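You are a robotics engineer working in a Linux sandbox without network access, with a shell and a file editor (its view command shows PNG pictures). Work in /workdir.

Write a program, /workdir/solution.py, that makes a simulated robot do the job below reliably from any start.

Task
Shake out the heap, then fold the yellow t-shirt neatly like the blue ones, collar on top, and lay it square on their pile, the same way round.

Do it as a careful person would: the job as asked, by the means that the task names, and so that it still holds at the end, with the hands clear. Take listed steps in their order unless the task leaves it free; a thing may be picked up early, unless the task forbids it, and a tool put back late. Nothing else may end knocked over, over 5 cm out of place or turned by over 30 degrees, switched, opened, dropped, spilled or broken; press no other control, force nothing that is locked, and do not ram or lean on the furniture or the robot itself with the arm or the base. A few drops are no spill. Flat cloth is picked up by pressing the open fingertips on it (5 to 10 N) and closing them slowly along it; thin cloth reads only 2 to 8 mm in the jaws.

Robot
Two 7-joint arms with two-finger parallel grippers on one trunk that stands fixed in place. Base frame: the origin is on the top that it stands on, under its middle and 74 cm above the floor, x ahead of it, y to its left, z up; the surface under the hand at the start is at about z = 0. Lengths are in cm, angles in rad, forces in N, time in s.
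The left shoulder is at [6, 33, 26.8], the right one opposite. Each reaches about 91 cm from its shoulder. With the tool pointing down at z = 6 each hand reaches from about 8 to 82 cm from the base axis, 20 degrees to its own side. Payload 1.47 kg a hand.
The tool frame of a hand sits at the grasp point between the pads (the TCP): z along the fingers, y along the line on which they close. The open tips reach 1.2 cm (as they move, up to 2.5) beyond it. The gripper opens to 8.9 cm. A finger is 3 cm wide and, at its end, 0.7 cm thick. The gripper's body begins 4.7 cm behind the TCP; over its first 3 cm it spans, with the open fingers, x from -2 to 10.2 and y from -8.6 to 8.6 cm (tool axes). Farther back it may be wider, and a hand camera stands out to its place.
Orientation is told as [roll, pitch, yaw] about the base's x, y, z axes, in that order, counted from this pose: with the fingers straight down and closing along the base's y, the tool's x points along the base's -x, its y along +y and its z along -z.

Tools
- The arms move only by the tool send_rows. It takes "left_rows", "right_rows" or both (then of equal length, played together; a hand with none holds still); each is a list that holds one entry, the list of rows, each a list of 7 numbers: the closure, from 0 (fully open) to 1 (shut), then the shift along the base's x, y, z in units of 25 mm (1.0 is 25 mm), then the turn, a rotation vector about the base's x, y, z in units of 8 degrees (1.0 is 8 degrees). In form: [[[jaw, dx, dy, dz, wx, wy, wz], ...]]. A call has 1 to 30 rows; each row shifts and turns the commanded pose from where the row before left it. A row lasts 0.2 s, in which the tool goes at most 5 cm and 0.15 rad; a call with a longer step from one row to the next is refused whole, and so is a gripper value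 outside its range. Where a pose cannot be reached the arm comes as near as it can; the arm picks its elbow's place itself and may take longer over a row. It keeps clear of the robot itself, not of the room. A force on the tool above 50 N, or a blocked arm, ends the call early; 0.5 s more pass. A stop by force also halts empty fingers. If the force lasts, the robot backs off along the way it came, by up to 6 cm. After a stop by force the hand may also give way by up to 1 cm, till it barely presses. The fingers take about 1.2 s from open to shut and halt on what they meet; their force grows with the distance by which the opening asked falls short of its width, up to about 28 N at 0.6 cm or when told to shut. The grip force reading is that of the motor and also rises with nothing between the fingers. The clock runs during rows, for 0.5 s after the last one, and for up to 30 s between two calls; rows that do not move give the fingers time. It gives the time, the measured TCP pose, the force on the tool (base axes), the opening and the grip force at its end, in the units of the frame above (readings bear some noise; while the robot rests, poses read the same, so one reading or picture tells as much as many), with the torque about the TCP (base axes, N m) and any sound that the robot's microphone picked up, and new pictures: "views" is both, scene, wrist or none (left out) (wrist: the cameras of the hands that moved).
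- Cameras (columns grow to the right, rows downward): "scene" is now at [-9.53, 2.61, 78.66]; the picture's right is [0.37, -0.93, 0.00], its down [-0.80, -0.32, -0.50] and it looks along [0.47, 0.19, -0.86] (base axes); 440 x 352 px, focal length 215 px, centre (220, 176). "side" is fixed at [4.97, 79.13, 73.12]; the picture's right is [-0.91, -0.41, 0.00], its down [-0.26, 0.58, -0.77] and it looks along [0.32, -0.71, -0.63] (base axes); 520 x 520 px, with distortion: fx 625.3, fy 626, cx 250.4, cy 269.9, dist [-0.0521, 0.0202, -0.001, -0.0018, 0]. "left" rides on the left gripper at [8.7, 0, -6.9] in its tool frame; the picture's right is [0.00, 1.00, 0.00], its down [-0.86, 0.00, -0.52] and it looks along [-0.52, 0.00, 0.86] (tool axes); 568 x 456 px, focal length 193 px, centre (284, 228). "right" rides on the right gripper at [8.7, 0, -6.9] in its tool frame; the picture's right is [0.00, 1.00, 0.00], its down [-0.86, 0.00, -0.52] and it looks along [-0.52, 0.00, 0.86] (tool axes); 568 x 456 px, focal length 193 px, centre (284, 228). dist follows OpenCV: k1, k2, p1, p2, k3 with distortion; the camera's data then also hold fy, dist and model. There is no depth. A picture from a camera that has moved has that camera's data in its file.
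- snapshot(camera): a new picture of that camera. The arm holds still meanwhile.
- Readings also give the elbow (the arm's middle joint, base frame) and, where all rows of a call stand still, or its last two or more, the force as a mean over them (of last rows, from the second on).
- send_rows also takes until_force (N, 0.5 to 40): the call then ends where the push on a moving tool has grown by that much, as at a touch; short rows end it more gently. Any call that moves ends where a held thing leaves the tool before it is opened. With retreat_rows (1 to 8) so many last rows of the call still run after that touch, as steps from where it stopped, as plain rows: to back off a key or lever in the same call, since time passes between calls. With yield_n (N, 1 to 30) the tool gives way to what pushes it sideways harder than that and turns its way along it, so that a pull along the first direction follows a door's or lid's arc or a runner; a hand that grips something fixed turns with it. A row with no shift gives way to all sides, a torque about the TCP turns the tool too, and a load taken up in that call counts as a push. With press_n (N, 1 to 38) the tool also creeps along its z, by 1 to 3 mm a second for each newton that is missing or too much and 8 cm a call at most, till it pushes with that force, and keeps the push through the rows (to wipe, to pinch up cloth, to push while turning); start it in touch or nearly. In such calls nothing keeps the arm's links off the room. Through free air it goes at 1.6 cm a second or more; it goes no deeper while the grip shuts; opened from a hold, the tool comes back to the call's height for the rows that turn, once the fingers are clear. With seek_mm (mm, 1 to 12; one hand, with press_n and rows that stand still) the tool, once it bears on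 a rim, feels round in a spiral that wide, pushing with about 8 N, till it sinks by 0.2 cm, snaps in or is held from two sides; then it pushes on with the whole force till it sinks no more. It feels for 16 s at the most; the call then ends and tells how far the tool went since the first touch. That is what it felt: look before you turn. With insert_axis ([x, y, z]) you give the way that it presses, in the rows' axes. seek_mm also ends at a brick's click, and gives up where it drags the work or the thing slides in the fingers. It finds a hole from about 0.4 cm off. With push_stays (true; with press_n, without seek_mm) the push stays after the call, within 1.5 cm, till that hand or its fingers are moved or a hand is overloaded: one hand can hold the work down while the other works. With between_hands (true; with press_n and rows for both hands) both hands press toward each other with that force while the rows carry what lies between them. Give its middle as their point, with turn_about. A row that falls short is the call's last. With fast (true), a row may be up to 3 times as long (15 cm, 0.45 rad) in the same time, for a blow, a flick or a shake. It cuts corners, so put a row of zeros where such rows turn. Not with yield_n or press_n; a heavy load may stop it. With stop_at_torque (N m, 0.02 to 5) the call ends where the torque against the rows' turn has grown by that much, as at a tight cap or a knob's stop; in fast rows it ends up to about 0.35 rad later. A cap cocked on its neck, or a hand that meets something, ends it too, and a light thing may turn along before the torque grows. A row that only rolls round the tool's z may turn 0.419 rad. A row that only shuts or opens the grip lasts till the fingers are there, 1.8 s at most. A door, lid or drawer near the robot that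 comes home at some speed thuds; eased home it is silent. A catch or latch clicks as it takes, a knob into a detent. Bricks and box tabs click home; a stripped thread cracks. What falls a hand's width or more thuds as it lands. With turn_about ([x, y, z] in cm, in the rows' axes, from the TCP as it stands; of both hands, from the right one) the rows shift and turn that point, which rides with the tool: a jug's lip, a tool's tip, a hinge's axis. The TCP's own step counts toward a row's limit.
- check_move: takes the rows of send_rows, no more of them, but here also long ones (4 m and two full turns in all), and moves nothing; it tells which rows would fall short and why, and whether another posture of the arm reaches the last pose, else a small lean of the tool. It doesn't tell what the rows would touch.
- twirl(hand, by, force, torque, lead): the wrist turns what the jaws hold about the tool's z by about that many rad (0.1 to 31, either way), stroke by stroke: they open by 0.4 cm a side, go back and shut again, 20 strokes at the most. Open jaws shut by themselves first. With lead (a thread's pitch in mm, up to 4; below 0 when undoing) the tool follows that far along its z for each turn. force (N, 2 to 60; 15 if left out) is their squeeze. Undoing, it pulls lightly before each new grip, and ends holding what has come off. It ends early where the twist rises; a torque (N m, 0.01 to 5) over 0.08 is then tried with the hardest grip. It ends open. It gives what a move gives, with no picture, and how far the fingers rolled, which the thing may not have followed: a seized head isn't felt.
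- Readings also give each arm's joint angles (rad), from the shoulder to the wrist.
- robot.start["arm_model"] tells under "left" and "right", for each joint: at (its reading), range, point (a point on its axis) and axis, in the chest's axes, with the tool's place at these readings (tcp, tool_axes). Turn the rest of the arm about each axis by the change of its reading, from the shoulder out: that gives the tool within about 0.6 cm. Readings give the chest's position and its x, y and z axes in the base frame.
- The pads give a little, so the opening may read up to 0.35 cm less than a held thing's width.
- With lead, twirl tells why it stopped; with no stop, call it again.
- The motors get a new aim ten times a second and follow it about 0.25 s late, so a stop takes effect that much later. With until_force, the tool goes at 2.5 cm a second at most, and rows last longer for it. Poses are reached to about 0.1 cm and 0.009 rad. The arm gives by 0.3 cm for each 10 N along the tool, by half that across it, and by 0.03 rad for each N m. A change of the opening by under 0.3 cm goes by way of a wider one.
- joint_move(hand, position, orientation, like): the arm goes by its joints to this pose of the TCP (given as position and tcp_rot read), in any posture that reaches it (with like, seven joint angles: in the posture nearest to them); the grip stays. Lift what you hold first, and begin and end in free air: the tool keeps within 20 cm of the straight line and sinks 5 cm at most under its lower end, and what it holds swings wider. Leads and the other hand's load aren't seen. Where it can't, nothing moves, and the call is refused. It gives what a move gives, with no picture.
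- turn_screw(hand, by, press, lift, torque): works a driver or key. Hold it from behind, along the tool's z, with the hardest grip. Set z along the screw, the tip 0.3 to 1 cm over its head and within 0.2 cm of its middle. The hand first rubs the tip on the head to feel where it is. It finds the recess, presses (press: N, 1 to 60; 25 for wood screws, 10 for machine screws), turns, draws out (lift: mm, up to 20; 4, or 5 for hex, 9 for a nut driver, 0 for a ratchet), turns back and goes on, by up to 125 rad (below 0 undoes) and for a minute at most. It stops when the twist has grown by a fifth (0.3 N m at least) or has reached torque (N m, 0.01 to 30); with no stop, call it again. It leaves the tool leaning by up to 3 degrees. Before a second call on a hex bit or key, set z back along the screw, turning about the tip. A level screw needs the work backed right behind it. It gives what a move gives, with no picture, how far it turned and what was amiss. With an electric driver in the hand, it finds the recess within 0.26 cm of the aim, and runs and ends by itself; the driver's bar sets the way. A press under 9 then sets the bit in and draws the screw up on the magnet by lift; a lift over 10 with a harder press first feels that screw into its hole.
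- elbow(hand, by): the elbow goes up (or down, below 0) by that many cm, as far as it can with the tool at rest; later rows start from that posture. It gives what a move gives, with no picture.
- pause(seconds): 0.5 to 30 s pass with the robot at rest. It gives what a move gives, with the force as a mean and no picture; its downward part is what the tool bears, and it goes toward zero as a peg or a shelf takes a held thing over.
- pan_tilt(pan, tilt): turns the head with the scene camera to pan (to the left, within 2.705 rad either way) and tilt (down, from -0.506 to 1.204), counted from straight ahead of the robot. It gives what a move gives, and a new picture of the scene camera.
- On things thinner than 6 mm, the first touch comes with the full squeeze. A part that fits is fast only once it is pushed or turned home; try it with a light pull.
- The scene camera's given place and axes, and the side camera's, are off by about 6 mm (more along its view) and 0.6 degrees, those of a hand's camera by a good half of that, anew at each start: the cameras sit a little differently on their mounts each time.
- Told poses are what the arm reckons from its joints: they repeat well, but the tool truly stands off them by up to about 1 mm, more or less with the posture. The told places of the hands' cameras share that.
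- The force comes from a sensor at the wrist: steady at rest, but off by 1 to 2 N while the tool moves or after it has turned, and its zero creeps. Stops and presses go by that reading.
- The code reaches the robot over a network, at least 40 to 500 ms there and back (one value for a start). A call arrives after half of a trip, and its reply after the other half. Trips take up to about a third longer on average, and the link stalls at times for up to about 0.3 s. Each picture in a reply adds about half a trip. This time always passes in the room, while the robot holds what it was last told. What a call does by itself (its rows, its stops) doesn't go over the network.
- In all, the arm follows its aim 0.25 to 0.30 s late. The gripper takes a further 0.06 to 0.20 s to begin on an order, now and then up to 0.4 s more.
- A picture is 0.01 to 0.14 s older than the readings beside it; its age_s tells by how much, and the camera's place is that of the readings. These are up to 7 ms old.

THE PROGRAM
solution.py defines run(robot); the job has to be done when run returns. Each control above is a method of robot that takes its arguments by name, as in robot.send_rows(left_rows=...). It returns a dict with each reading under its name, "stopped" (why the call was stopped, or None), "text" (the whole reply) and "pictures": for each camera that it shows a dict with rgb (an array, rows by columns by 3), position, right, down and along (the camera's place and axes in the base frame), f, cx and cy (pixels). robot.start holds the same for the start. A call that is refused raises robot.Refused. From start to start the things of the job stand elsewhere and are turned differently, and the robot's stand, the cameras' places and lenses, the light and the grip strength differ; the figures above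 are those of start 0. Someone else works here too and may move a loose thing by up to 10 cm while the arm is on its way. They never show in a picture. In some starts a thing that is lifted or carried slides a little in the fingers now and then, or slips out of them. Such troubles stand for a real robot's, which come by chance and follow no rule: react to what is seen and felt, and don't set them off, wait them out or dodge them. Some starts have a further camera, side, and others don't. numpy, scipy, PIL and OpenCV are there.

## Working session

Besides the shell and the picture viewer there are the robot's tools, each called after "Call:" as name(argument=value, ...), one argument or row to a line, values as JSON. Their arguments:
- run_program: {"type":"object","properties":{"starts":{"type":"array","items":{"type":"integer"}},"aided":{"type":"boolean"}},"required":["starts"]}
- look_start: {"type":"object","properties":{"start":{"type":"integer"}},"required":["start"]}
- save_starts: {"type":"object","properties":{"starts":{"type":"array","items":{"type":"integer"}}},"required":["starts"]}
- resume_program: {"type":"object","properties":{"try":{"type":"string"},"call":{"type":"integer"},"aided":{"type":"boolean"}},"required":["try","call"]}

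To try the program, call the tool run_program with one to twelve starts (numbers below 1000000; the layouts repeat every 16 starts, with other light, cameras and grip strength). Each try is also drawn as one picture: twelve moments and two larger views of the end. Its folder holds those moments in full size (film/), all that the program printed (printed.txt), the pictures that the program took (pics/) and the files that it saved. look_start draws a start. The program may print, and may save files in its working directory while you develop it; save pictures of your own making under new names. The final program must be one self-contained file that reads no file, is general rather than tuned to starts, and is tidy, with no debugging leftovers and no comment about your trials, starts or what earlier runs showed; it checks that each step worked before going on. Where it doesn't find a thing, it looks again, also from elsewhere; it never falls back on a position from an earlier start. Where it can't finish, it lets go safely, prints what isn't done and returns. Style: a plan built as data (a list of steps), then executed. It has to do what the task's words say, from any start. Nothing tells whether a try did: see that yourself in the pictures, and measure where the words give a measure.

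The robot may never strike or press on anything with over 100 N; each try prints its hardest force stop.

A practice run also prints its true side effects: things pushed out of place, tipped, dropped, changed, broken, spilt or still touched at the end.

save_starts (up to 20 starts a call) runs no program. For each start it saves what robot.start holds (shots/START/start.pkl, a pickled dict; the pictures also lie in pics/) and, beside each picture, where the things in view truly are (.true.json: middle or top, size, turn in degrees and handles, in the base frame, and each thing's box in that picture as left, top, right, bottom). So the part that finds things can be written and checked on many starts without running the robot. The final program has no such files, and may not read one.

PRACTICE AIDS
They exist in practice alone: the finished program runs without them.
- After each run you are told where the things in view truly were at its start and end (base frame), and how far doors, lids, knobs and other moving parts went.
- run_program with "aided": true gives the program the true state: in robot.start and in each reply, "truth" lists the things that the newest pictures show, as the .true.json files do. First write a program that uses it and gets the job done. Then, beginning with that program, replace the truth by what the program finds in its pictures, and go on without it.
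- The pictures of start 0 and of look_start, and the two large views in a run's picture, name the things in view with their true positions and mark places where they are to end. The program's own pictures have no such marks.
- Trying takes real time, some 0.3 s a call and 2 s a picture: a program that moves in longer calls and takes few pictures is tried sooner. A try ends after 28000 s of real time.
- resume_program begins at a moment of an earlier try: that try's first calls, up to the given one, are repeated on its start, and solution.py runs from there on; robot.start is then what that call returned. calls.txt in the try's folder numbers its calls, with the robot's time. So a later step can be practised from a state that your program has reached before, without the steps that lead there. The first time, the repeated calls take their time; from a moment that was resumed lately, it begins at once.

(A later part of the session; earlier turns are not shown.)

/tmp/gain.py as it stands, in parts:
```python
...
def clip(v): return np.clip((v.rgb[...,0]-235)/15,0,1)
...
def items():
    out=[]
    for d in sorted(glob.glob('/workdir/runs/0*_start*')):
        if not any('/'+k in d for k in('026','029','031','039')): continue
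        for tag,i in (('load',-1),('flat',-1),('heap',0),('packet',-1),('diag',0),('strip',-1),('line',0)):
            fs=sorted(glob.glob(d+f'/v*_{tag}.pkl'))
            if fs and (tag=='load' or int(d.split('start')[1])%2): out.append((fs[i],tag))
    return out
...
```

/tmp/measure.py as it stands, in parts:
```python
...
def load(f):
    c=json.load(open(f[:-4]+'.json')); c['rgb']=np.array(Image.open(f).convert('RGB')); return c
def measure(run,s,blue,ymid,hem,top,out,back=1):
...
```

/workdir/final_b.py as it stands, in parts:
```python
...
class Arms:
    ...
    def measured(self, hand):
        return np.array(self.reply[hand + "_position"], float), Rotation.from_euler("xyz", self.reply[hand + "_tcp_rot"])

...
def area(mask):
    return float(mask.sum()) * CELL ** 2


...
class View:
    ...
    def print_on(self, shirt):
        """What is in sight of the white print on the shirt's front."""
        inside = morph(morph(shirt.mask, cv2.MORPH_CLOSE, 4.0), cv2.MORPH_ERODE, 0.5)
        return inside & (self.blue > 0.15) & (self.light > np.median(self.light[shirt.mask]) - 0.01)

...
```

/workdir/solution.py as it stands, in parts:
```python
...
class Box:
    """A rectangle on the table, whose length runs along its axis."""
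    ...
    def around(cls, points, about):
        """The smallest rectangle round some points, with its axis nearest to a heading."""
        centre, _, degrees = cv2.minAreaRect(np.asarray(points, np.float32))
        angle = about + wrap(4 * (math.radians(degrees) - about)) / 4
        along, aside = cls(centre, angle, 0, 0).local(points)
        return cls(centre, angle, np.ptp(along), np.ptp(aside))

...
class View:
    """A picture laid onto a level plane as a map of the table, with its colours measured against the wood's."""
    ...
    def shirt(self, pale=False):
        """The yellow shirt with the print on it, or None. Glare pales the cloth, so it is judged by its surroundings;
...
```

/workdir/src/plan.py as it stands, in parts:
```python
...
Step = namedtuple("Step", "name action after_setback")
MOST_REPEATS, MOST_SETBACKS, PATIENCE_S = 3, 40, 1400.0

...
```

Call:
run_program(
  starts=[109,110,111,112,113,114,115,116,117,118,119,120],
  aided=false,
)

```text
start 109: the program ran to its end; ended at 382 s after 160 calls; force stops 0; side effects: none; picture: runs/043_start109/film.png
truly, at the start (base frame, cm): yellow t-shirt middle [26.3, 2.9, 3.5], its own corners (two of the hem, then the upper outer ends) [[22.7, 6.2, 0.1], [27.2, 3.3, 0.1], [26.6, -8.8, 0.1], [23.6, -1.0, 0.1]], the middle of its top edge [25.1, -0.8, 5.8], 16% lying open; red link lead middle [39.8, -27.0, 0.3]; red barrel plug middle [37.6, -34.3, 0.6], turned -3.0 degrees; blue link lead middle [29.8, -25.0, 0.2]; red barrel plug middle [42.0, -34.3, 0.6], turned -176.0 degrees; blue barrel plug middle [32.0, -34.3, 0.6], turned 180.0 degrees; blue barrel plug middle [27.6, -34.3, 0.6], turned 0.0 degrees; white link lead middle [19.8, -27.5, 0.3]; white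 barrel plug middle [22.0, -34.3, 0.6], turned -175.0 degrees; white barrel plug middle [17.6, -34.3, 0.6], turned -4.0 degrees
truly, at the end (base frame, cm): yellow t-shirt middle [10.2, 68.6, 6.2], its own corners (two of the hem, then the upper outer ends) [[23.9, 67.1, 6.6], [19.7, 59.6, 6.3], [8.5, 65.4, 5.5], [9.3, 73.0, 5.5]], the middle of its top edge [19.9, 63.8, 5.6], 30% lying open; blue link lead middle [29.8, -25.0, 0.2]; red link lead middle [39.8, -27.0, 0.3]; folded blue t-shirt middle [10.9, 67.8, 4.0], turned -116.0 degrees; white link lead middle [19.8, -27.5, 0.3]; blue barrel plug middle [32.0, -34.3, 0.6], turned 180.0 degrees; blue barrel plug middle [27.6, -34.3, 0.6], turned 0.0 degrees; red barrel plug middle [37.6, -34.3, 0.6], turned -3.0 degrees; white barrel plug middle [22.0, -34.3, 0.6], turned -175.0 degrees; folded blue t-shirt middle [11.9, 68.3, 1.9], turned -119.0 degrees; red barrel plug middle [42.0, -34.3, 0.6], turned -176.0 degrees

start 110: the program ran to its end; ended at 458 s after 192 calls; force stops 0; side effects: none; picture: runs/043_start110/film.png
truly, at the start (base frame, cm): yellow t-shirt middle [32.5, 8.1, 3.5], its own corners (two of the hem, then the upper outer ends) [[31.2, 12.8, 0.1], [33.5, 8.0, 0.1], [26.5, -1.9, 0.1], [28.1, 6.3, 0.1]], the middle of its top edge [29.5, 5.7, 5.8], 16% lying open; red link lead middle [44.8, -22.0, 0.3]; blue link lead middle [34.8, -20.0, 0.2]; red barrel plug middle [42.6, -29.3, 0.6], turned -3.0 degrees; red barrel plug middle [47.0, -29.3, 0.6], turned -176.0 degrees; blue barrel plug middle [37.0, -29.3, 0.6], turned 180.0 degrees; blue barrel plug middle [32.6, -29.3, 0.6], turned 0.0 degrees; white link lead middle [24.8, -22.5, 0.3]; white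 barrel plug middle [27.0, -29.3, 0.6], turned -175.0 degrees; white barrel plug middle [22.6, -29.3, 0.6], turned -4.0 degrees
truly, at the end (base frame, cm): yellow t-shirt middle [17.9, 66.9, 6.2], its own corners (two of the hem, then the upper outer ends) [[30.9, 68.1, 5.8], [29.5, 59.8, 5.9], [15.0, 65.1, 6.7], [15.0, 71.3, 6.7]], the middle of its top edge [28.5, 64.7, 5.7], 30% lying open; blue link lead middle [34.8, -20.0, 0.2]; white link lead middle [24.8, -22.5, 0.3]; blue barrel plug middle [32.6, -29.3, 0.6], turned 0.0 degrees; blue barrel plug middle [37.0, -29.3, 0.6], turned 180.0 degrees; white barrel plug middle [27.0, -29.3, 0.6], turned -175.0 degrees; folded blue t-shirt middle [18.6, 66.3, 4.0], turned -100.0 degrees; red link lead middle [44.8, -22.0, 0.3]; white barrel plug middle [22.6, -29.3, 0.6], turned -4.0 degrees; red barrel plug middle [42.6, -29.3, 0.6], turned -3.0 degrees; red barrel plug middle [47.0, -29.3, 0.6], turned -176.0 degrees; folded blue t-shirt middle [19.5, 65.9, 1.9], turned -103.0 degrees
see that it lies flat: the shirt is creased

start 111: the program ran to its end; ended at 448 s after 193 calls; force stops 0; side effects: none; picture: runs/043_start111/film.png
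truly, at the start (base frame, cm): yellow t-shirt middle [36.7, 14.2, 3.5], its own corners (two of the hem, then the upper outer ends) [[32.9, 17.3, 0.1], [37.6, 14.7, 0.1], [37.6, 2.5, 0.1], [34.2, 10.2, 0.1]], the middle of its top edge [35.6, 10.5, 5.8], 16% lying open; red link lead middle [44.8, -12.0, 0.3]; blue link lead middle [34.8, -10.0, 0.2]; red barrel plug middle [47.0, -19.3, 0.6], turned -176.0 degrees; red barrel plug middle [42.6, -19.3, 0.6], turned -3.0 degrees; blue barrel plug middle [37.0, -19.3, 0.6], turned 180.0 degrees; blue barrel plug middle [32.6, -19.3, 0.6], turned 0.0 degrees; white link lead middle [24.8, -12.5, 0.3]; white barrel plug middle [27.0, -19.3, 0.6], turned -176.0 degrees; white barrel plug middle [22.6, -19.3, 0.6], turned -4.0 degrees
truly, at the end (base frame, cm): yellow t-shirt middle [11.6, 77.8, 6.2], its own corners (two of the hem, then the upper outer ends) [[23.4, 78.6, 6.1], [22.3, 71.8, 6.0], [9.4, 74.8, 5.6], [10.6, 82.5, 5.6]], the middle of its top edge [22.7, 75.6, 5.7], 28% lying open; blue barrel plug middle [32.6, -19.3, 0.6], turned 0.0 degrees; white barrel plug middle [27.0, -19.3, 0.6], turned -176.0 degrees; blue barrel plug middle [37.0, -19.3, 0.6], turned 180.0 degrees; white barrel plug middle [22.6, -19.3, 0.6], turned -4.0 degrees; blue link lead middle [34.8, -10.0, 0.2]; white link lead middle [24.8, -12.5, 0.3]; red barrel plug middle [42.6, -19.3, 0.6], turned -3.0 degrees; folded blue t-shirt middle [12.2, 77.3, 4.0], turned -101.0 degrees; red link lead middle [44.8, -12.0, 0.3]; red barrel plug middle [47.0, -19.3, 0.6], turned -176.0 degrees; folded blue t-shirt middle [13.2, 76.9, 1.9], turned -103.0 degrees
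see that it lies flat: a corner of the hem is turned in
fold in the right side: the shirt is no longer where it was seen

start 112: the program ran to its end; ended at 458 s after 186 calls; force stops 0; side effects: none; picture: runs/043_start112/film.png
truly, at the start (base frame, cm): yellow t-shirt middle [29.7, 24.7, 3.5], its own corners (two of the hem, then the upper outer ends) [[28.8, 29.5, 0.1], [30.7, 24.5, 0.1], [23.0, 15.1, 0.1], [25.2, 23.2, 0.1]], the middle of its top edge [26.6, 22.5, 5.8], 16% lying open; red link lead middle [44.8, -2.0, 0.3]; red barrel plug middle [47.0, -9.3, 0.6], turned -176.0 degrees; red barrel plug middle [42.6, -9.3, 0.6], turned -3.0 degrees; blue link lead middle [34.8, 0.0, 0.2]; blue barrel plug middle [37.0, -9.3, 0.6], turned 180.0 degrees; blue barrel plug middle [32.6, -9.3, 0.6], turned 0.0 degrees; white barrel plug middle [27.0, -9.3, 0.6], turned -176.0 degrees; white link lead middle [24.8, -2.5, 0.3]
truly, at the end (base frame, cm): yellow t-shirt middle [13.7, 93.5, 6.2], its own corners (two of the hem, then the upper outer ends) [[24.0, 98.0, 6.0], [25.8, 91.4, 5.9], [14.8, 88.7, 6.0], [10.3, 96.2, 5.5]], the middle of its top edge [24.7, 95.8, 5.8], 28% lying open; blue barrel plug middle [32.6, -9.3, 0.6], turned 0.0 degrees; white barrel plug middle [27.0, -9.3, 0.6], turned -176.0 degrees; blue barrel plug middle [37.0, -9.3, 0.6], turned 180.0 degrees; white barrel plug middle [22.6, -9.3, 0.6], turned -4.0 degrees; red barrel plug middle [42.6, -9.3, 0.6], turned -3.0 degrees; folded blue t-shirt middle [13.7, 94.0, 4.0], turned -78.0 degrees; red barrel plug middle [47.0, -9.3, 0.6], turned -176.0 degrees; white link lead middle [24.8, -2.5, 0.3]; blue link lead middle [34.8, 0.0, 0.2]
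see that it lies flat: a corner of the hem is turned in

start 113: the program ran to its end; ended at 978 s after 374 calls; force stops 0; side effects: none; picture: runs/043_start113/film.png
truly, at the start (base frame, cm): yellow t-shirt middle [31.2, 6.6, 3.5], its own corners (two of the hem, then the upper outer ends) [[28.0, 10.3, 0.1], [32.1, 6.9, 0.1], [29.9, -5.0, 0.1], [27.9, 3.2, 0.1]], the middle of its top edge [29.5, 3.2, 5.8], 16% lying open; red link lead middle [39.8, -22.0, 0.3]; blue link lead middle [29.8, -20.0, 0.2]; red barrel plug middle [37.6, -29.3, 0.6], turned -3.0 degrees; red barrel plug middle [42.0, -29.3, 0.6], turned -176.0 degrees; blue barrel plug middle [32.0, -29.3, 0.6], turned 180.0 degrees; blue barrel plug middle [27.6, -29.3, 0.6], turned 0.0 degrees; white link lead middle [19.8, -22.5, 0.3]; white barrel plug middle [22.0, -29.3, 0.6], turned -175.0 degrees; white barrel plug middle [17.6, -29.3, 0.6], turned -4.0 degrees
truly, at the end (base frame, cm): yellow t-shirt middle [13.4, 61.7, 6.2], its own corners (two of the hem, then the upper outer ends) [[25.5, 59.6, 6.3], [21.9, 53.4, 5.9], [10.6, 54.9, 5.9], [15.0, 68.5, 5.9]], the middle of its top edge [24.6, 57.6, 5.7], 28% lying open; blue link lead middle [29.8, -20.0, 0.2]; red link lead middle [39.8, -22.0, 0.3]; blue barrel plug middle [32.0, -29.3, 0.6], turned 180.0 degrees; blue barrel plug middle [27.6, -29.3, 0.6], turned 0.0 degrees; red barrel plug middle [37.6, -29.3, 0.6], turned -3.0 degrees; folded blue t-shirt middle [12.9, 61.6, 4.0], turned -111.0 degrees; white link lead middle [19.8, -22.5, 0.3]; red barrel plug middle [42.0, -29.3, 0.6], turned -176.0 degrees; white barrel plug middle [22.0, -29.3, 0.6], turned -175.0 degrees; white barrel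 plug middle [17.6, -29.3, 0.6], turned -4.0 degrees; folded blue t-shirt middle [13.9, 61.8, 1.9], turned -114.0 degrees
see that it lies flat: the shirt is creased
see that it is folded neatly: the front is not on top
see that it lies flat: the shirt lies with its front up

start 114: the program ran to its end; ended at 365 s after 143 calls; force stops 0; side effects: none; picture: runs/043_start114/film.png
truly, at the start (base frame, cm): yellow t-shirt middle [29.2, -0.6, 3.5], its own corners (two of the hem, then the upper outer ends) [[25.1, 2.1, 0.1], [30.0, 0.0, 0.1], [31.3, -12.2, 0.1], [27.1, -4.8, 0.1]], the middle of its top edge [28.5, -4.4, 5.8], 16% lying open; blue link lead middle [29.8, -25.0, 0.2]; red link lead middle [39.8, -27.0, 0.3]; red barrel plug middle [37.6, -34.3, 0.6], turned -3.0 degrees; blue barrel plug middle [32.0, -34.3, 0.6], turned 180.0 degrees; red barrel plug middle [42.0, -34.3, 0.6], turned -176.0 degrees; blue barrel plug middle [27.6, -34.3, 0.6], turned 0.0 degrees; white link lead middle [19.8, -27.5, 0.3]; white barrel plug middle [22.0, -34.3, 0.6], turned -176.0 degrees; white barrel plug middle [17.6, -34.3, 0.6], turned -4.0 degrees
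truly, at the end (base frame, cm): yellow t-shirt middle [13.8, 56.7, 6.2], its own corners (two of the hem, then the upper outer ends) [[25.7, 57.7, 6.4], [24.2, 51.2, 5.9], [13.1, 50.2, 5.9], [14.3, 60.4, 5.7]], the middle of its top edge [24.9, 53.7, 5.7], 28% lying open; blue link lead middle [29.8, -25.0, 0.2]; red link lead middle [39.8, -27.0, 0.3]; folded blue t-shirt middle [13.2, 56.8, 4.0], turned -106.0 degrees; white link lead middle [19.8, -27.5, 0.3]; blue barrel plug middle [32.0, -34.3, 0.6], turned 180.0 degrees; blue barrel plug middle [27.6, -34.3, 0.6], turned 0.0 degrees; red barrel plug middle [37.6, -34.3, 0.6], turned -3.0 degrees; folded blue t-shirt middle [14.2, 56.8, 1.9], turned -109.0 degrees; red barrel plug middle [42.0, -34.3, 0.6], turned -176.0 degrees; white barrel plug middle [22.0, -34.3, 0.6], turned -176.0 degrees

start 115: the program ran to its end; ended at 735 s after 302 calls; force stops 0; side effects: none; picture: runs/043_start115/film.png
truly, at the start (base frame, cm): yellow t-shirt middle [33.4, 0.5, 3.5], its own corners (two of the hem, then the upper outer ends) [[30.0, 4.1, 0.1], [34.3, 0.9, 0.1], [32.9, -11.2, 0.1], [30.4, -3.1, 0.1]], the middle of its top edge [31.9, -3.0, 5.8], 16% lying open; blue link lead middle [34.8, -25.0, 0.2]; red link lead middle [44.8, -27.0, 0.3]; blue barrel plug middle [37.0, -34.3, 0.6], turned 180.0 degrees; red barrel plug middle [42.6, -34.3, 0.6], turned -3.0 degrees; blue barrel plug middle [32.6, -34.3, 0.6], turned 0.0 degrees; red barrel plug middle [47.0, -34.3, 0.6], turned -176.0 degrees; white link lead middle [24.8, -27.5, 0.3]; white barrel plug middle [27.0, -34.3, 0.6], turned -175.0 degrees; white barrel plug middle [22.6, -34.3, 0.6], turned -4.0 degrees
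truly, at the end (base frame, cm): yellow t-shirt middle [15.3, 66.8, 6.2], its own corners (two of the hem, then the upper outer ends) [[27.4, 65.0, 6.0], [23.3, 57.7, 5.9], [12.1, 63.1, 5.9], [15.8, 73.0, 6.0]], the middle of its top edge [26.1, 61.5, 5.9], 29% lying open; blue link lead middle [34.8, -25.0, 0.2]; white link lead middle [24.8, -27.5, 0.3]; folded blue t-shirt middle [15.9, 66.1, 4.0], turned -116.0 degrees; red link lead middle [44.8, -27.0, 0.3]; blue barrel plug middle [32.6, -34.3, 0.6], turned 0.0 degrees; white barrel plug middle [27.0, -34.3, 0.6], turned -175.0 degrees; blue barrel plug middle [37.0, -34.3, 0.6], turned 180.0 degrees; white barrel plug middle [22.6, -34.3, 0.6], turned -4.0 degrees; folded blue t-shirt middle [17.0, 66.6, 1.9], turned -118.0 degrees; red barrel plug middle [42.6, -34.3, 0.6], turned -3.0 degrees
lay it out by the sleeves: the collar does not lie free
lay it out by the sleeves: the collar does not lie free
lay it out by the sleeves: the collar does not lie free
see that it lies flat: the shirt lies with its front up

start 116: the program ran to its end; ended at 404 s after 159 calls; force stops 0; side effects: none; picture: runs/043_start116/film.png
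truly, at the start (base frame, cm): yellow t-shirt middle [29.8, 7.6, 3.5], its own corners (two of the hem, then the upper outer ends) [[27.0, 11.6, 0.1], [30.8, 7.8, 0.1], [27.4, -3.9, 0.1], [26.2, 4.4, 0.1]], the middle of its top edge [27.8, 4.3, 5.8], 16% lying open; red link lead middle [39.8, -22.0, 0.3]; red barrel plug middle [42.0, -29.3, 0.6], turned -176.0 degrees; blue link lead middle [29.8, -20.0, 0.2]; red barrel plug middle [37.6, -29.3, 0.6], turned -3.0 degrees; blue barrel plug middle [32.0, -29.3, 0.6], turned 180.0 degrees; blue barrel plug middle [27.6, -29.3, 0.6], turned 0.0 degrees; white link lead middle [19.8, -22.5, 0.3]; white barrel plug middle [22.0, -29.3, 0.6], turned -176.0 degrees; white barrel plug middle [17.6, -29.3, 0.6], turned -4.0 degrees
truly, at the end (base frame, cm): yellow t-shirt middle [9.1, 74.5, 6.2], its own corners (two of the hem, then the upper outer ends) [[20.6, 77.3, 6.0], [21.1, 70.1, 5.9], [9.7, 70.5, 5.7], [5.4, 79.6, 5.9]], the middle of its top edge [20.8, 75.9, 5.9], 29% lying open; blue link lead middle [29.8, -20.0, 0.2]; red link lead middle [39.8, -22.0, 0.3]; blue barrel plug middle [32.0, -29.3, 0.6], turned 180.0 degrees; blue barrel plug middle [27.6, -29.3, 0.6], turned 0.0 degrees; folded blue t-shirt middle [10.2, 73.6, 4.0], turned -88.0 degrees; red barrel plug middle [37.6, -29.3, 0.6], turned -3.0 degrees; white link lead middle [19.8, -22.5, 0.3]; white barrel plug middle [22.0, -29.3, 0.6], turned -176.0 degrees; red barrel plug middle [42.0, -29.3, 0.6], turned -176.0 degrees; white barrel plug middle [17.6, -29.3, 0.6], turned -4.0 degrees; folded blue t-shirt middle [11.0, 74.1, 1.9], turned -91.0 degrees

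start 117: the program ran to its end; ended at 523 s after 214 calls; force stops 0; side effects: none; picture: runs/043_start117/film.png
truly, at the start (base frame, cm): yellow t-shirt middle [30.1, 0.9, 3.5], its own corners (two of the hem, then the upper outer ends) [[27.7, 5.1, 0.1], [31.1, 1.0, 0.1], [26.6, -10.3, 0.1], [26.3, -1.9, 0.1]], the middle of its top edge [27.8, -2.2, 5.8], 16% lying open; red link lead middle [39.8, -27.0, 0.3]; red barrel plug middle [42.0, -34.3, 0.6], turned -176.0 degrees; red barrel plug middle [37.6, -34.3, 0.6], turned -3.0 degrees; blue link lead middle [29.8, -25.0, 0.2]; blue barrel plug middle [32.0, -34.3, 0.6], turned 180.0 degrees; blue barrel plug middle [27.6, -34.3, 0.6], turned 0.0 degrees; white barrel plug middle [22.0, -34.3, 0.6], turned -175.0 degrees; white link lead middle [19.8, -27.5, 0.3]
truly, at the end (base frame, cm): yellow t-shirt middle [7.0, 67.0, 6.2], its own corners (two of the hem, then the upper outer ends) [[19.7, 71.0, 6.0], [18.8, 61.3, 5.9], [3.5, 61.3, 6.0], [4.0, 74.7, 6.0]], the middle of its top edge [18.1, 65.8, 5.7], 30% lying open; blue link lead middle [29.8, -25.0, 0.2]; red link lead middle [39.8, -27.0, 0.3]; white link lead middle [19.8, -27.5, 0.3]; blue barrel plug middle [32.0, -34.3, 0.6], turned 180.0 degrees; blue barrel plug middle [27.6, -34.3, 0.6], turned 0.0 degrees; red barrel plug middle [37.6, -34.3, 0.6], turned -3.0 degrees; folded blue t-shirt middle [8.6, 66.5, 1.9], turned -96.0 degrees; white barrel plug middle [22.0, -34.3, 0.6], turned -175.0 degrees; red barrel plug middle [42.0, -34.3, 0.6], turned -176.0 degrees
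lay it flat by the hem: the hem does not lie open
see that it lies flat: the shirt is creased

start 118: the program ran to its end; ended at 430 s after 177 calls; force stops 0; side effects: none; picture: runs/043_start118/film.png
truly, at the start (base frame, cm): yellow t-shirt middle [30.6, 9.0, 3.5], its own corners (two of the hem, then the upper outer ends) [[27.8, 12.9, 0.1], [31.6, 9.2, 0.1], [28.4, -2.5, 0.1], [27.2, 5.8, 0.1]], the middle of its top edge [28.7, 5.7, 5.8], 16% lying open; red link lead middle [39.8, -17.0, 0.3]; blue link lead middle [29.8, -15.0, 0.2]; red barrel plug middle [37.6, -24.3, 0.6], turned -3.0 degrees; red barrel plug middle [42.0, -24.3, 0.6], turned -176.0 degrees; blue barrel plug middle [32.0, -24.3, 0.6], turned 180.0 degrees; blue barrel plug middle [27.6, -24.3, 0.6], turned 0.0 degrees; white link lead middle [19.8, -17.5, 0.3]; white barrel plug middle [22.0, -24.3, 0.6], turned -176.0 degrees
truly, at the end (base frame, cm): yellow t-shirt middle [11.7, 75.4, 6.2], its own corners (two of the hem, then the upper outer ends) [[21.9, 83.5, 6.0], [24.8, 75.5, 6.0], [10.1, 71.5, 5.6], [7.0, 81.2, 6.8]], the middle of its top edge [22.2, 79.4, 5.7], 30% lying open; blue link lead middle [29.8, -15.0, 0.2]; blue barrel plug middle [32.0, -24.3, 0.6], turned 180.0 degrees; blue barrel plug middle [27.6, -24.3, 0.6], turned 179.0 degrees; red barrel plug middle [37.6, -24.3, 0.6], turned -3.0 degrees; red link lead middle [39.8, -17.0, 0.3]; red barrel plug middle [42.0, -24.3, 0.6], turned -176.0 degrees; white barrel plug middle [22.0, -24.3, 0.6], turned -176.0 degrees; white link lead middle [19.8, -17.5, 0.3]; folded blue t-shirt middle [12.8, 75.6, 4.0], turned -67.0 degrees; white barrel plug middle [17.6, -24.3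, 0.6], turned -4.0 degrees; folded blue t-shirt middle [13.6, 76.5, 1.9], turned -69.0 degrees
lay it flat by the hem: the hem does not lie open

start 119: the program ran to its end; ended at 451 s after 162 calls; force stops 1, the hardest at 50 N; side effects: none; picture: runs/043_start119/film.png
truly, at the start (base frame, cm): yellow t-shirt middle [28.0, -2.6, 3.5], its own corners (two of the hem, then the upper outer ends) [[25.2, 1.4, 0.1], [29.0, -2.3, 0.1], [25.9, -14.1, 0.1], [24.6, -5.7, 0.1]], the middle of its top edge [26.1, -5.8, 5.8], 16% lying open; blue link lead middle [34.8, -30.0, 0.2]; white link lead middle [24.8, -32.5, 0.3]; red link lead middle [44.8, -32.0, 0.3]; blue barrel plug middle [32.6, -39.3, 0.6], turned 0.0 degrees; blue barrel plug middle [37.0, -39.3, 0.6], turned 180.0 degrees; white barrel plug middle [27.0, -39.3, 0.6], turned -176.0 degrees; red barrel plug middle [42.6, -39.3, 0.6], turned -3.0 degrees; white barrel plug middle [22.6, -39.3, 0.6], turned -4.0 degrees; red barrel plug middle [47.0, -39.3, 0.6], turned -176.0 degrees
truly, at the end (base frame, cm): yellow t-shirt middle [11.4, 62.3, 6.2], its own corners (two of the hem, then the upper outer ends) [[22.3, 69.0, 6.6], [24.8, 60.0, 6.3], [12.0, 55.7, 6.0], [8.2, 69.0, 6.7]], the middle of its top edge [22.4, 64.3, 5.6], 30% lying open; blue link lead middle [34.8, -30.0, 0.2]; folded blue t-shirt middle [12.3, 63.2, 4.0], turned -70.0 degrees; white link lead middle [24.8, -32.5, 0.3]; folded blue t-shirt middle [13.2, 64.4, 1.9], turned -73.0 degrees; red link lead middle [44.8, -32.0, 0.3]
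lay it out by the sleeves: stopped in row 5 (right hand): the force on the tool passed its limit at 50 N (the readings are from after the stop); the commanded pose is now the measured one

start 120: the program ran to its end; ended at 1088 s after 480 calls; force stops 0; side effects: none; picture: runs/043_start120/film.png
truly, at the start (base frame, cm): yellow t-shirt middle [25.2, 34.9, 3.5], its own corners (two of the hem, then the upper outer ends) [[23.3, 39.4, 0.1], [26.2, 35.0, 0.1], [20.7, 24.1, 0.1], [21.1, 32.5, 0.1]], the middle of its top edge [22.6, 32.1, 5.8], 16% lying open; red barrel plug middle [47.0, 0.7, 0.6], turned -176.0 degrees; red barrel plug middle [42.6, 0.7, 0.6], turned -3.0 degrees; red link lead middle [44.8, 8.0, 0.3]; blue barrel plug middle [37.0, 0.7, 0.6], turned 180.0 degrees; blue barrel plug middle [32.6, 0.7, 0.6], turned 0.0 degrees; blue link lead middle [34.8, 10.0, 0.2]; white barrel plug middle [27.0, 0.7, 0.6], turned -176.0 degrees; white link lead middle [24.8, 7.5, 0.3]; wiring chart middle [61.2, -30.0, 13.3], turned -90.0 degrees
truly, at the end (base frame, cm): yellow t-shirt middle [17.4, 95.6, 6.2], its own corners (two of the hem, then the upper outer ends) [[29.1, 99.6, 6.1], [28.3, 89.4, 6.0], [19.3, 93.9, 5.5], [15.1, 100.0, 6.4]], the middle of its top edge [28.6, 96.2, 6.0], 29% lying open; folded blue t-shirt middle [17.5, 95.8, 4.0], turned -91.0 degrees; blue barrel plug middle [32.7, 0.7, 0.6], turned -7.0 degrees; blue barrel plug middle [37.0, 0.5, 0.6], turned -8.0 degrees; white barrel plug middle [27.0, 0.7, 0.6], turned -176.0 degrees; wiring chart middle [61.2, -30.0, 13.3], turned -90.0 degrees; white barrel plug middle [22.6, 0.7, 0.6], turned -4.0 degrees
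see that it lies flat: a corner of the hem is turned in
see that it is folded neatly: something sticks out
see that it lies flat: a sleeve is turned in
lay it flat by the hem: the hem does not lie open
lay it flat by the hem: the hem does not lie open
lay it flat by the hem: the hem does not lie open
lay it flat by the hem: the hem does not lie open
lay it out by the sleeves: the shirt will not lie open
lay it out by the sleeves: the collar does not lie free
```

```bash
cd /workdir && python3 /tmp/ends.py 043 /tmp/v/ends_a.png 109 110 111 112 113 114 && python3 /tmp/ends.py 043 /tmp/v/ends_b.png 115 116 117 118 119 120 && cat > /tmp/m43.py <<'E'
import sys; sys.path.insert(0,'/tmp')
from measure import *
T={109:((10.9,67.8,-116),(10.2,68.6),[(23.9,67.1),(19.7,59.6)],(19.9,63.8)),
110:((18.6,66.3,-100),(17.9,66.9),[(30.9,68.1),(29.5,59.8)],(28.5,64.7)),
111:((12.2,77.3,-101),(11.6,77.8),[(23.4,78.6),(22.3,71.8)],(22.7,75.6)),
112:((13.7,94.0,-78),(13.7,93.5),[(24.0,98.0),(25.8,91.4)],(24.7,95.8)),
113:((12.9,61.6,-111),(13.4,61.7),[(25.5,59.6),(21.9,53.4)],(24.6,57.6)),
114:((13.2,56.8,-106),(13.8,56.7),[(25.7,57.7),(24.2,51.2)],(24.9,53.7)),
115:((15.9,66.1,-116),(15.3,66.8),[(27.4,65.0),(23.3,57.7)],(26.1,61.5)),
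116:((10.2,73.6,-88),(9.1,74.5),[(20.6,77.3),(21.1,70.1)],(20.8,75.9)),
117:((7.7,66.1,-93),(7.0,67.0),[(19.7,71.0),(18.8,61.3)],(18.1,65.8)),
118:((12.8,75.6,-67),(11.7,75.4),[(21.9,83.5),(24.8,75.5)],(22.2,79.4)),
119:((12.3,63.2,-70),(11.4,62.3),[(22.3,69.0),(24.8,60.0)],(22.4,64.3)),
120:((17.5,95.8,-91),(17.4,95.6),[(29.1,99.6),(28.3,89.4)],(28.6,96.2))}
for s,(b,y,h,t) in T.items(): measure('043',s,np.array(b,float),np.array(y),np.array(h),np.array(t),None,back=1)
E
timeout 200 python3 /tmp/m43.py
```

```text
109: size 24.4x22.3 turn -0.1 fill 0.96 seen-mid -0.2,-0.3 true-mid -1.0,+0.4 | edges F/B/L/R med -0.4 -0.1 -0.0 +0.5 max -0.2 +0.2 +0.2 +0.7 | hem -0.5 collar -2.4,+0.4
110: size 24.7x23.4 turn -1.3 fill 0.94 seen-mid +0.4,+0.0 true-mid -0.8,+0.5 | edges F/B/L/R med +0.2 -0.5 +0.7 +0.4 max +0.5 -0.1 +1.2 +0.9 | hem -0.4 collar -2.2,+0.1
111: size 23.8x21.6 turn -0.3 fill 0.95 seen-mid -0.4,+0.6 true-mid -0.7,+0.4 | edges F/B/L/R med -1.0 -0.1 +0.4 -0.7 max -0.7 +0.1 +0.7 -0.5 | hem -1.3 collar -1.6,+0.3
112: size 23.8x22.4 turn -0.7 fill 0.92 seen-mid +0.8,-0.3 true-mid -0.1,-0.5 | edges F/B/L/R med -0.1 -1.4 -0.5 +0.6 max +0.4 -1.2 +0.2 +0.8 | hem -1.1 collar -1.1,-0.5
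113: size 23.9x21.7 turn -2.2 fill 0.94 seen-mid +1.6,+0.3 true-mid +0.4,+0.3 | edges F/B/L/R med +0.6 -2.0 +0.0 -0.4 max +1.2 -1.6 +0.3 +0.1 | hem -0.3 collar +0.2,+0.5
114: size 23.5x21.8 turn +1.7 fill 0.94 seen-mid +1.3,+0.1 true-mid +0.6,+0.1 | edges F/B/L/R med +0.2 -2.3 +0.1 -0.2 max +1.0 -1.5 +0.5 +0.0 | hem -0.3 collar -0.1,+0.2
115: size 24.4x21.5 turn -0.6 fill 0.93 seen-mid +0.4,+0.1 true-mid -0.8,+0.4 | edges F/B/L/R med -0.7 -0.5 -0.1 -0.3 max +0.3 -0.3 +0.1 -0.1 | hem -1.6 collar -1.0,+0.3
116: size 24.5x22.8 turn +2.4 fill 0.94 seen-mid +0.3,+0.6 true-mid -1.1,+0.9 | edges F/B/L/R med -0.4 -0.4 +1.0 -0.3 max +0.5 -0.3 +1.4 -0.2 | hem -1.6 collar -1.5,+1.9
117: size 24.9x24.0 turn -2.4 fill 0.92 seen-mid +0.2,+0.6 true-mid -0.7,+0.9 | edges F/B/L/R med -0.0 -0.2 +1.5 +0.2 max +0.1 +0.2 +1.8 +1.0 | hem -0.7 collar -1.8,+0.2
118: size 23.9x23.2 turn -2.6 fill 0.94 seen-mid +0.2,+0.0 true-mid -1.1,+0.2 | edges F/B/L/R med -0.2 -0.6 +0.7 +0.6 max +0.3 -0.3 +1.1 +0.8 | hem -1.0 collar -2.1,-0.2
119: size 24.5x23.5 turn -3.6 fill 0.93 seen-mid -0.2,+0.5 true-mid -1.2,-0.5 | edges F/B/L/R med -0.8 +0.1 +1.3 +0.2 max +0.2 +0.5 +1.9 +1.0 | hem -1.2 collar -2.3,-2.4
120: size 24.1x22.5 turn -2.2 fill 0.92 seen-mid +1.5,-0.3 true-mid -0.1,-0.2 | edges F/B/L/R med +0.5 -2.1 -0.3 +0.6 max +1.1 -1.9 +0.6 +1.1 | hem -1.0 collar -1.1,+0.6
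```

View /tmp/v/ends_a.png

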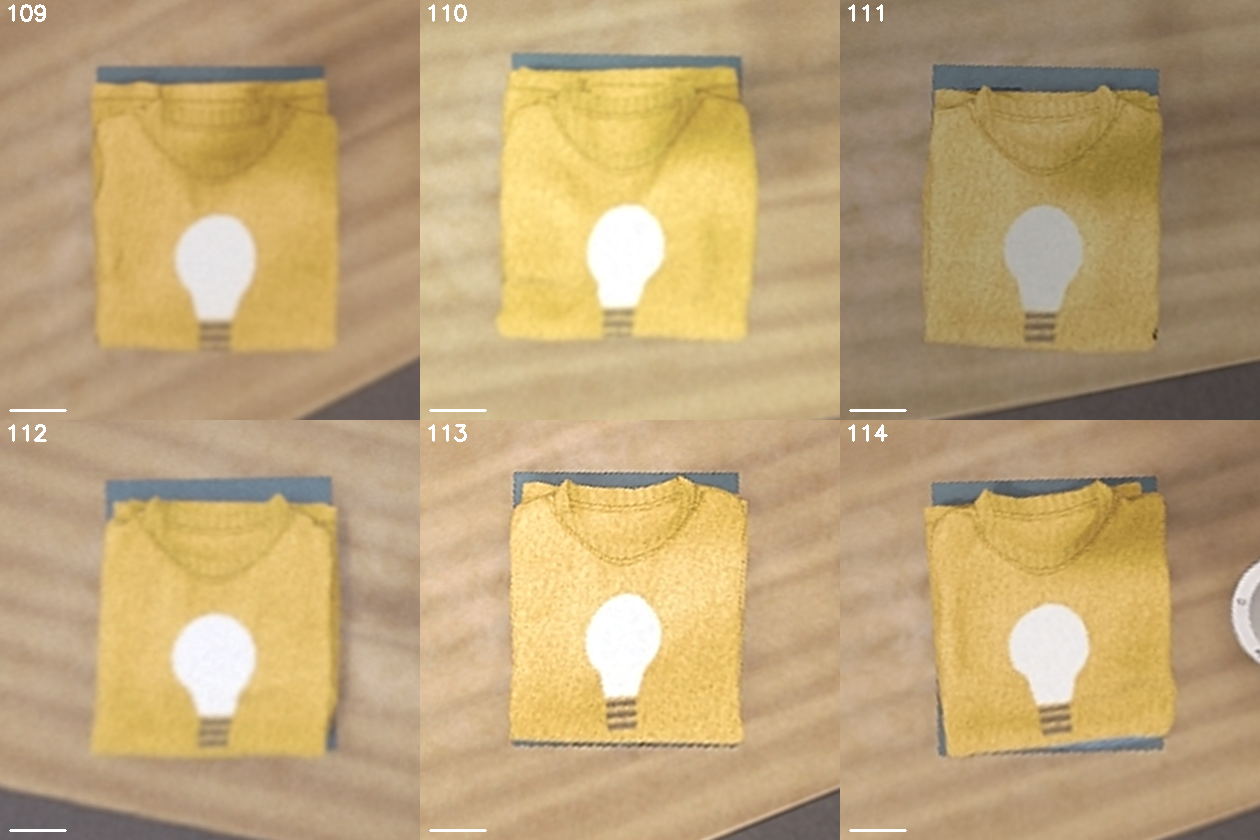

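View /tmp/v/ends_b.png

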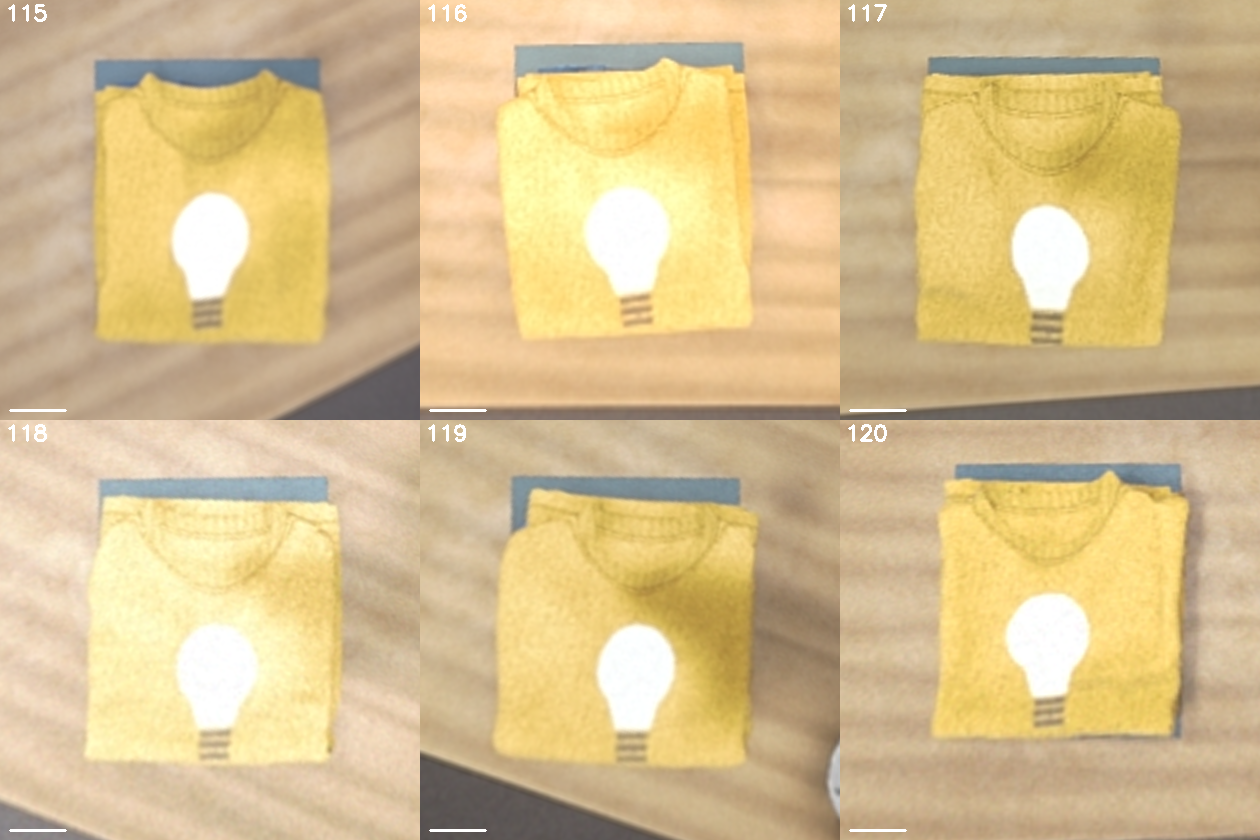

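View /workdir/runs/043_start113/film.png

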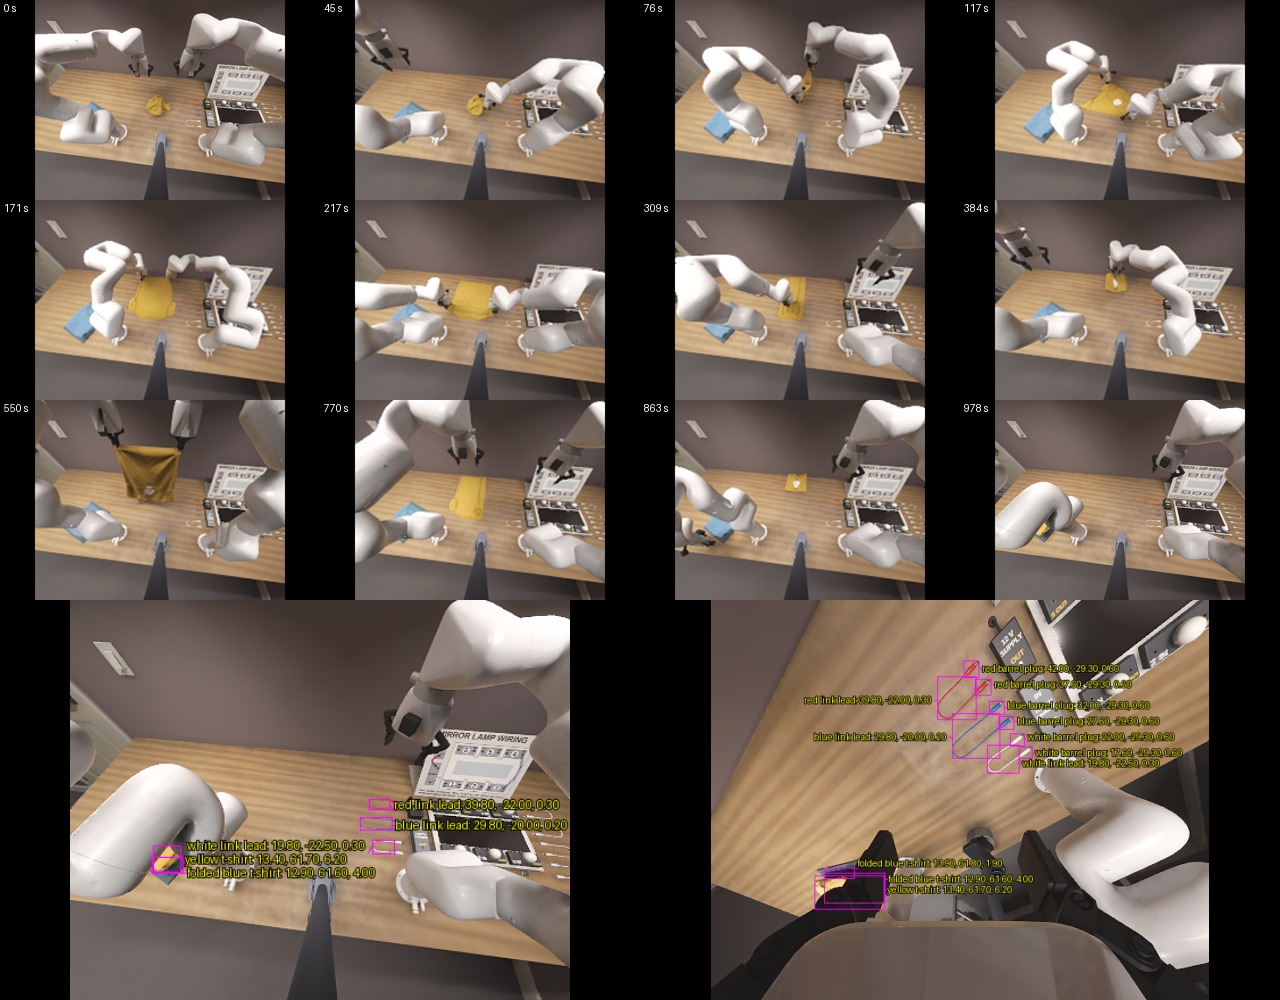

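```bash
cd /workdir && cmp solution.py runs/043_start109/solution.py && echo same-as-tested; grep -n "open(\|pickle\|truth\|import \|\.save\|imwrite" solution.py; grep -n -i "start [0-9]\|trial\|debug\|earlier run\|TODO" solution.py; sed -n 1,24p solution.py; python3 - <<'E'
import sys; sys.path.insert(0,'/tmp')
from measure import *
for s in (117,119,110):
    f=sorted(glob.glob(f'runs/043_start{s}/pics/*_left.png'),key=lambda p:int(p.split('/')[-1].split('_')[0]))
    for g in f[-5:]:
        for z in (6.8,):
            v=S.View(load(g),z); sh=v.shirt(pale=True); Y=S.Box.around(sh.outline,0.0)
            print(s,g[-12:],round(Y.length,1),round(Y.width,1))
E
```

```text
same-as-tested
7:import math
8:from collections import Counter, namedtuple
10:import cv2
11:import numpy as np
12:from scipy import ndimage
13:from scipy.spatial.transform import Rotation
"""Shakes out the yellow t-shirt, folds it like the blue ones and lays it on their pile.

The shirt is shaken out by one corner, spread with both hands until it lies flat on its front, folded in at both sides
and then across. The pile lies beyond the right hand's reach, so its board is pushed up to the folded shirt, loaded with
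both hands and pushed back. The steps are listed in PLAN, at the end. Lengths are in cm, angles in rad, forces in N.
"""
import math
from collections import Counter, namedtuple

import cv2
import numpy as np
from scipy import ndimage
from scipy.spatial.transform import Rotation

HANDS = ("left", "right")
SIDE = {"left": 1, "right": -1}
OTHER = {"left": "right", "right": "left"}
SHOULDER = {"left": np.array([6.0, 33.0]), "right": np.array([6.0, -33.0])}
AHEAD, LEFT = np.array([1.0, 0.0]), np.array([0.0, 1.0])
JAW_SPAN, PINCH_JAW = 8.9, 0.52


def unit(v):
    v = np.asarray(v, float)
117 237_left.png 24.6 23.5
117 239_left.png 24.6 23.5
117 246_left.png 24.5 23.7
117 253_left.png 24.6 23.7
117 255_left.png 24.7 23.7
119 183_left.png 24.2 22.9
119 185_left.png 24.2 22.9
119 192_left.png 24.4 23.0
119 199_left.png 24.4 23.1
119 201_left.png 24.3 23.2
110 214_left.png 24.3 23.2
110 216_left.png 24.3 23.2
110 223_left.png 24.4 23.1
110 230_left.png 24.4 23.3
110 232_left.png 24.4 23.3
```

```bash
cd /workdir && python3 - <<'E'
import sys; sys.path.insert(0,'/tmp')
from measure import *
fs=sorted(glob.glob('runs/043_start113/pics/*_left.png'),key=lambda p:int(p.split('/')[-1].split('_')[0]))
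tiles=[]
for f in fs:
    n=int(f.split('/')[-1][:3]); c=load(f)
    if not 150<n<215 or c['position'][2]<40: continue
    v=S.View(c,2.0); sh=v.shirt()
    if sh is None: continue
    Y=S.Box.around(sh.outline,0.0); print(n,round(Y.length,1),round(Y.width,1),round(S.area(v.print_on(sh)),1))
    if Y.length<30 and Y.width<27 and not tiles:
        im=np.clip(v.rgb,0,255).astype(np.uint8); o=im.copy(); o[v.print_on(sh)]=(255,0,255); o[~sh.mask]//=2
        r,cc=np.argwhere(sh.mask).mean(0).astype(int); cut=lambda a:cv2.resize(a[max(r-70,0):r+70,cc-70:cc+70],(456,456))
        tiles=[c['rgb'],cut(im),cut(o)]
Image.fromarray(np.hstack(tiles)).save('/tmp/v/p113.png')
E
```

```text
158 47.6 26.2 0.0
170 47.5 20.2 0.0
173 47.5 20.2 0.0
183 23.7 21.3 24.7
187 23.6 21.1 23.9
202 41.0 17.5 27.1
214 31.8 15.2 0.0
```

View /tmp/v/p113.png

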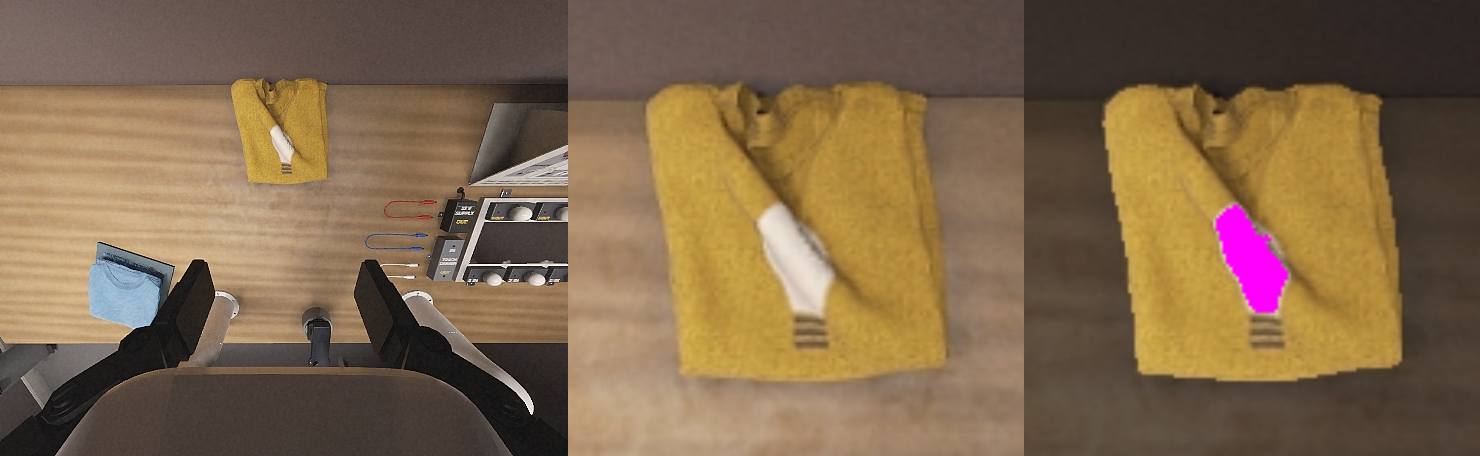

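```bash
cd /workdir && sed -i 's/3, 40, 1400.0/3, 40, 3000.0/' src/plan.py && tools/dev.sh && N=400 timeout 400 python3 tools/dry.py | grep -E '^(FAIL|cpu|Trace|not done)' ; python3 tools/final.py; diff runs/043_start109/solution.py solution.py; python3 -c "import solution; print(solution.run, len(solution.PLAN))"; grep -c "trace\|checkpoint\|resume" solution.py
```

```text
cpu 11.825000047683716
undefined set()
1595 lines; long: []
1515c1515
< MOST_REPEATS, MOST_SETBACKS, PATIENCE_S = 3, 40, 1400.0
---
> MOST_REPEATS, MOST_SETBACKS, PATIENCE_S = 3, 40, 3000.0
<function run at 0x7f094d12f600> 19
0
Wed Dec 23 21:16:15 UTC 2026
```

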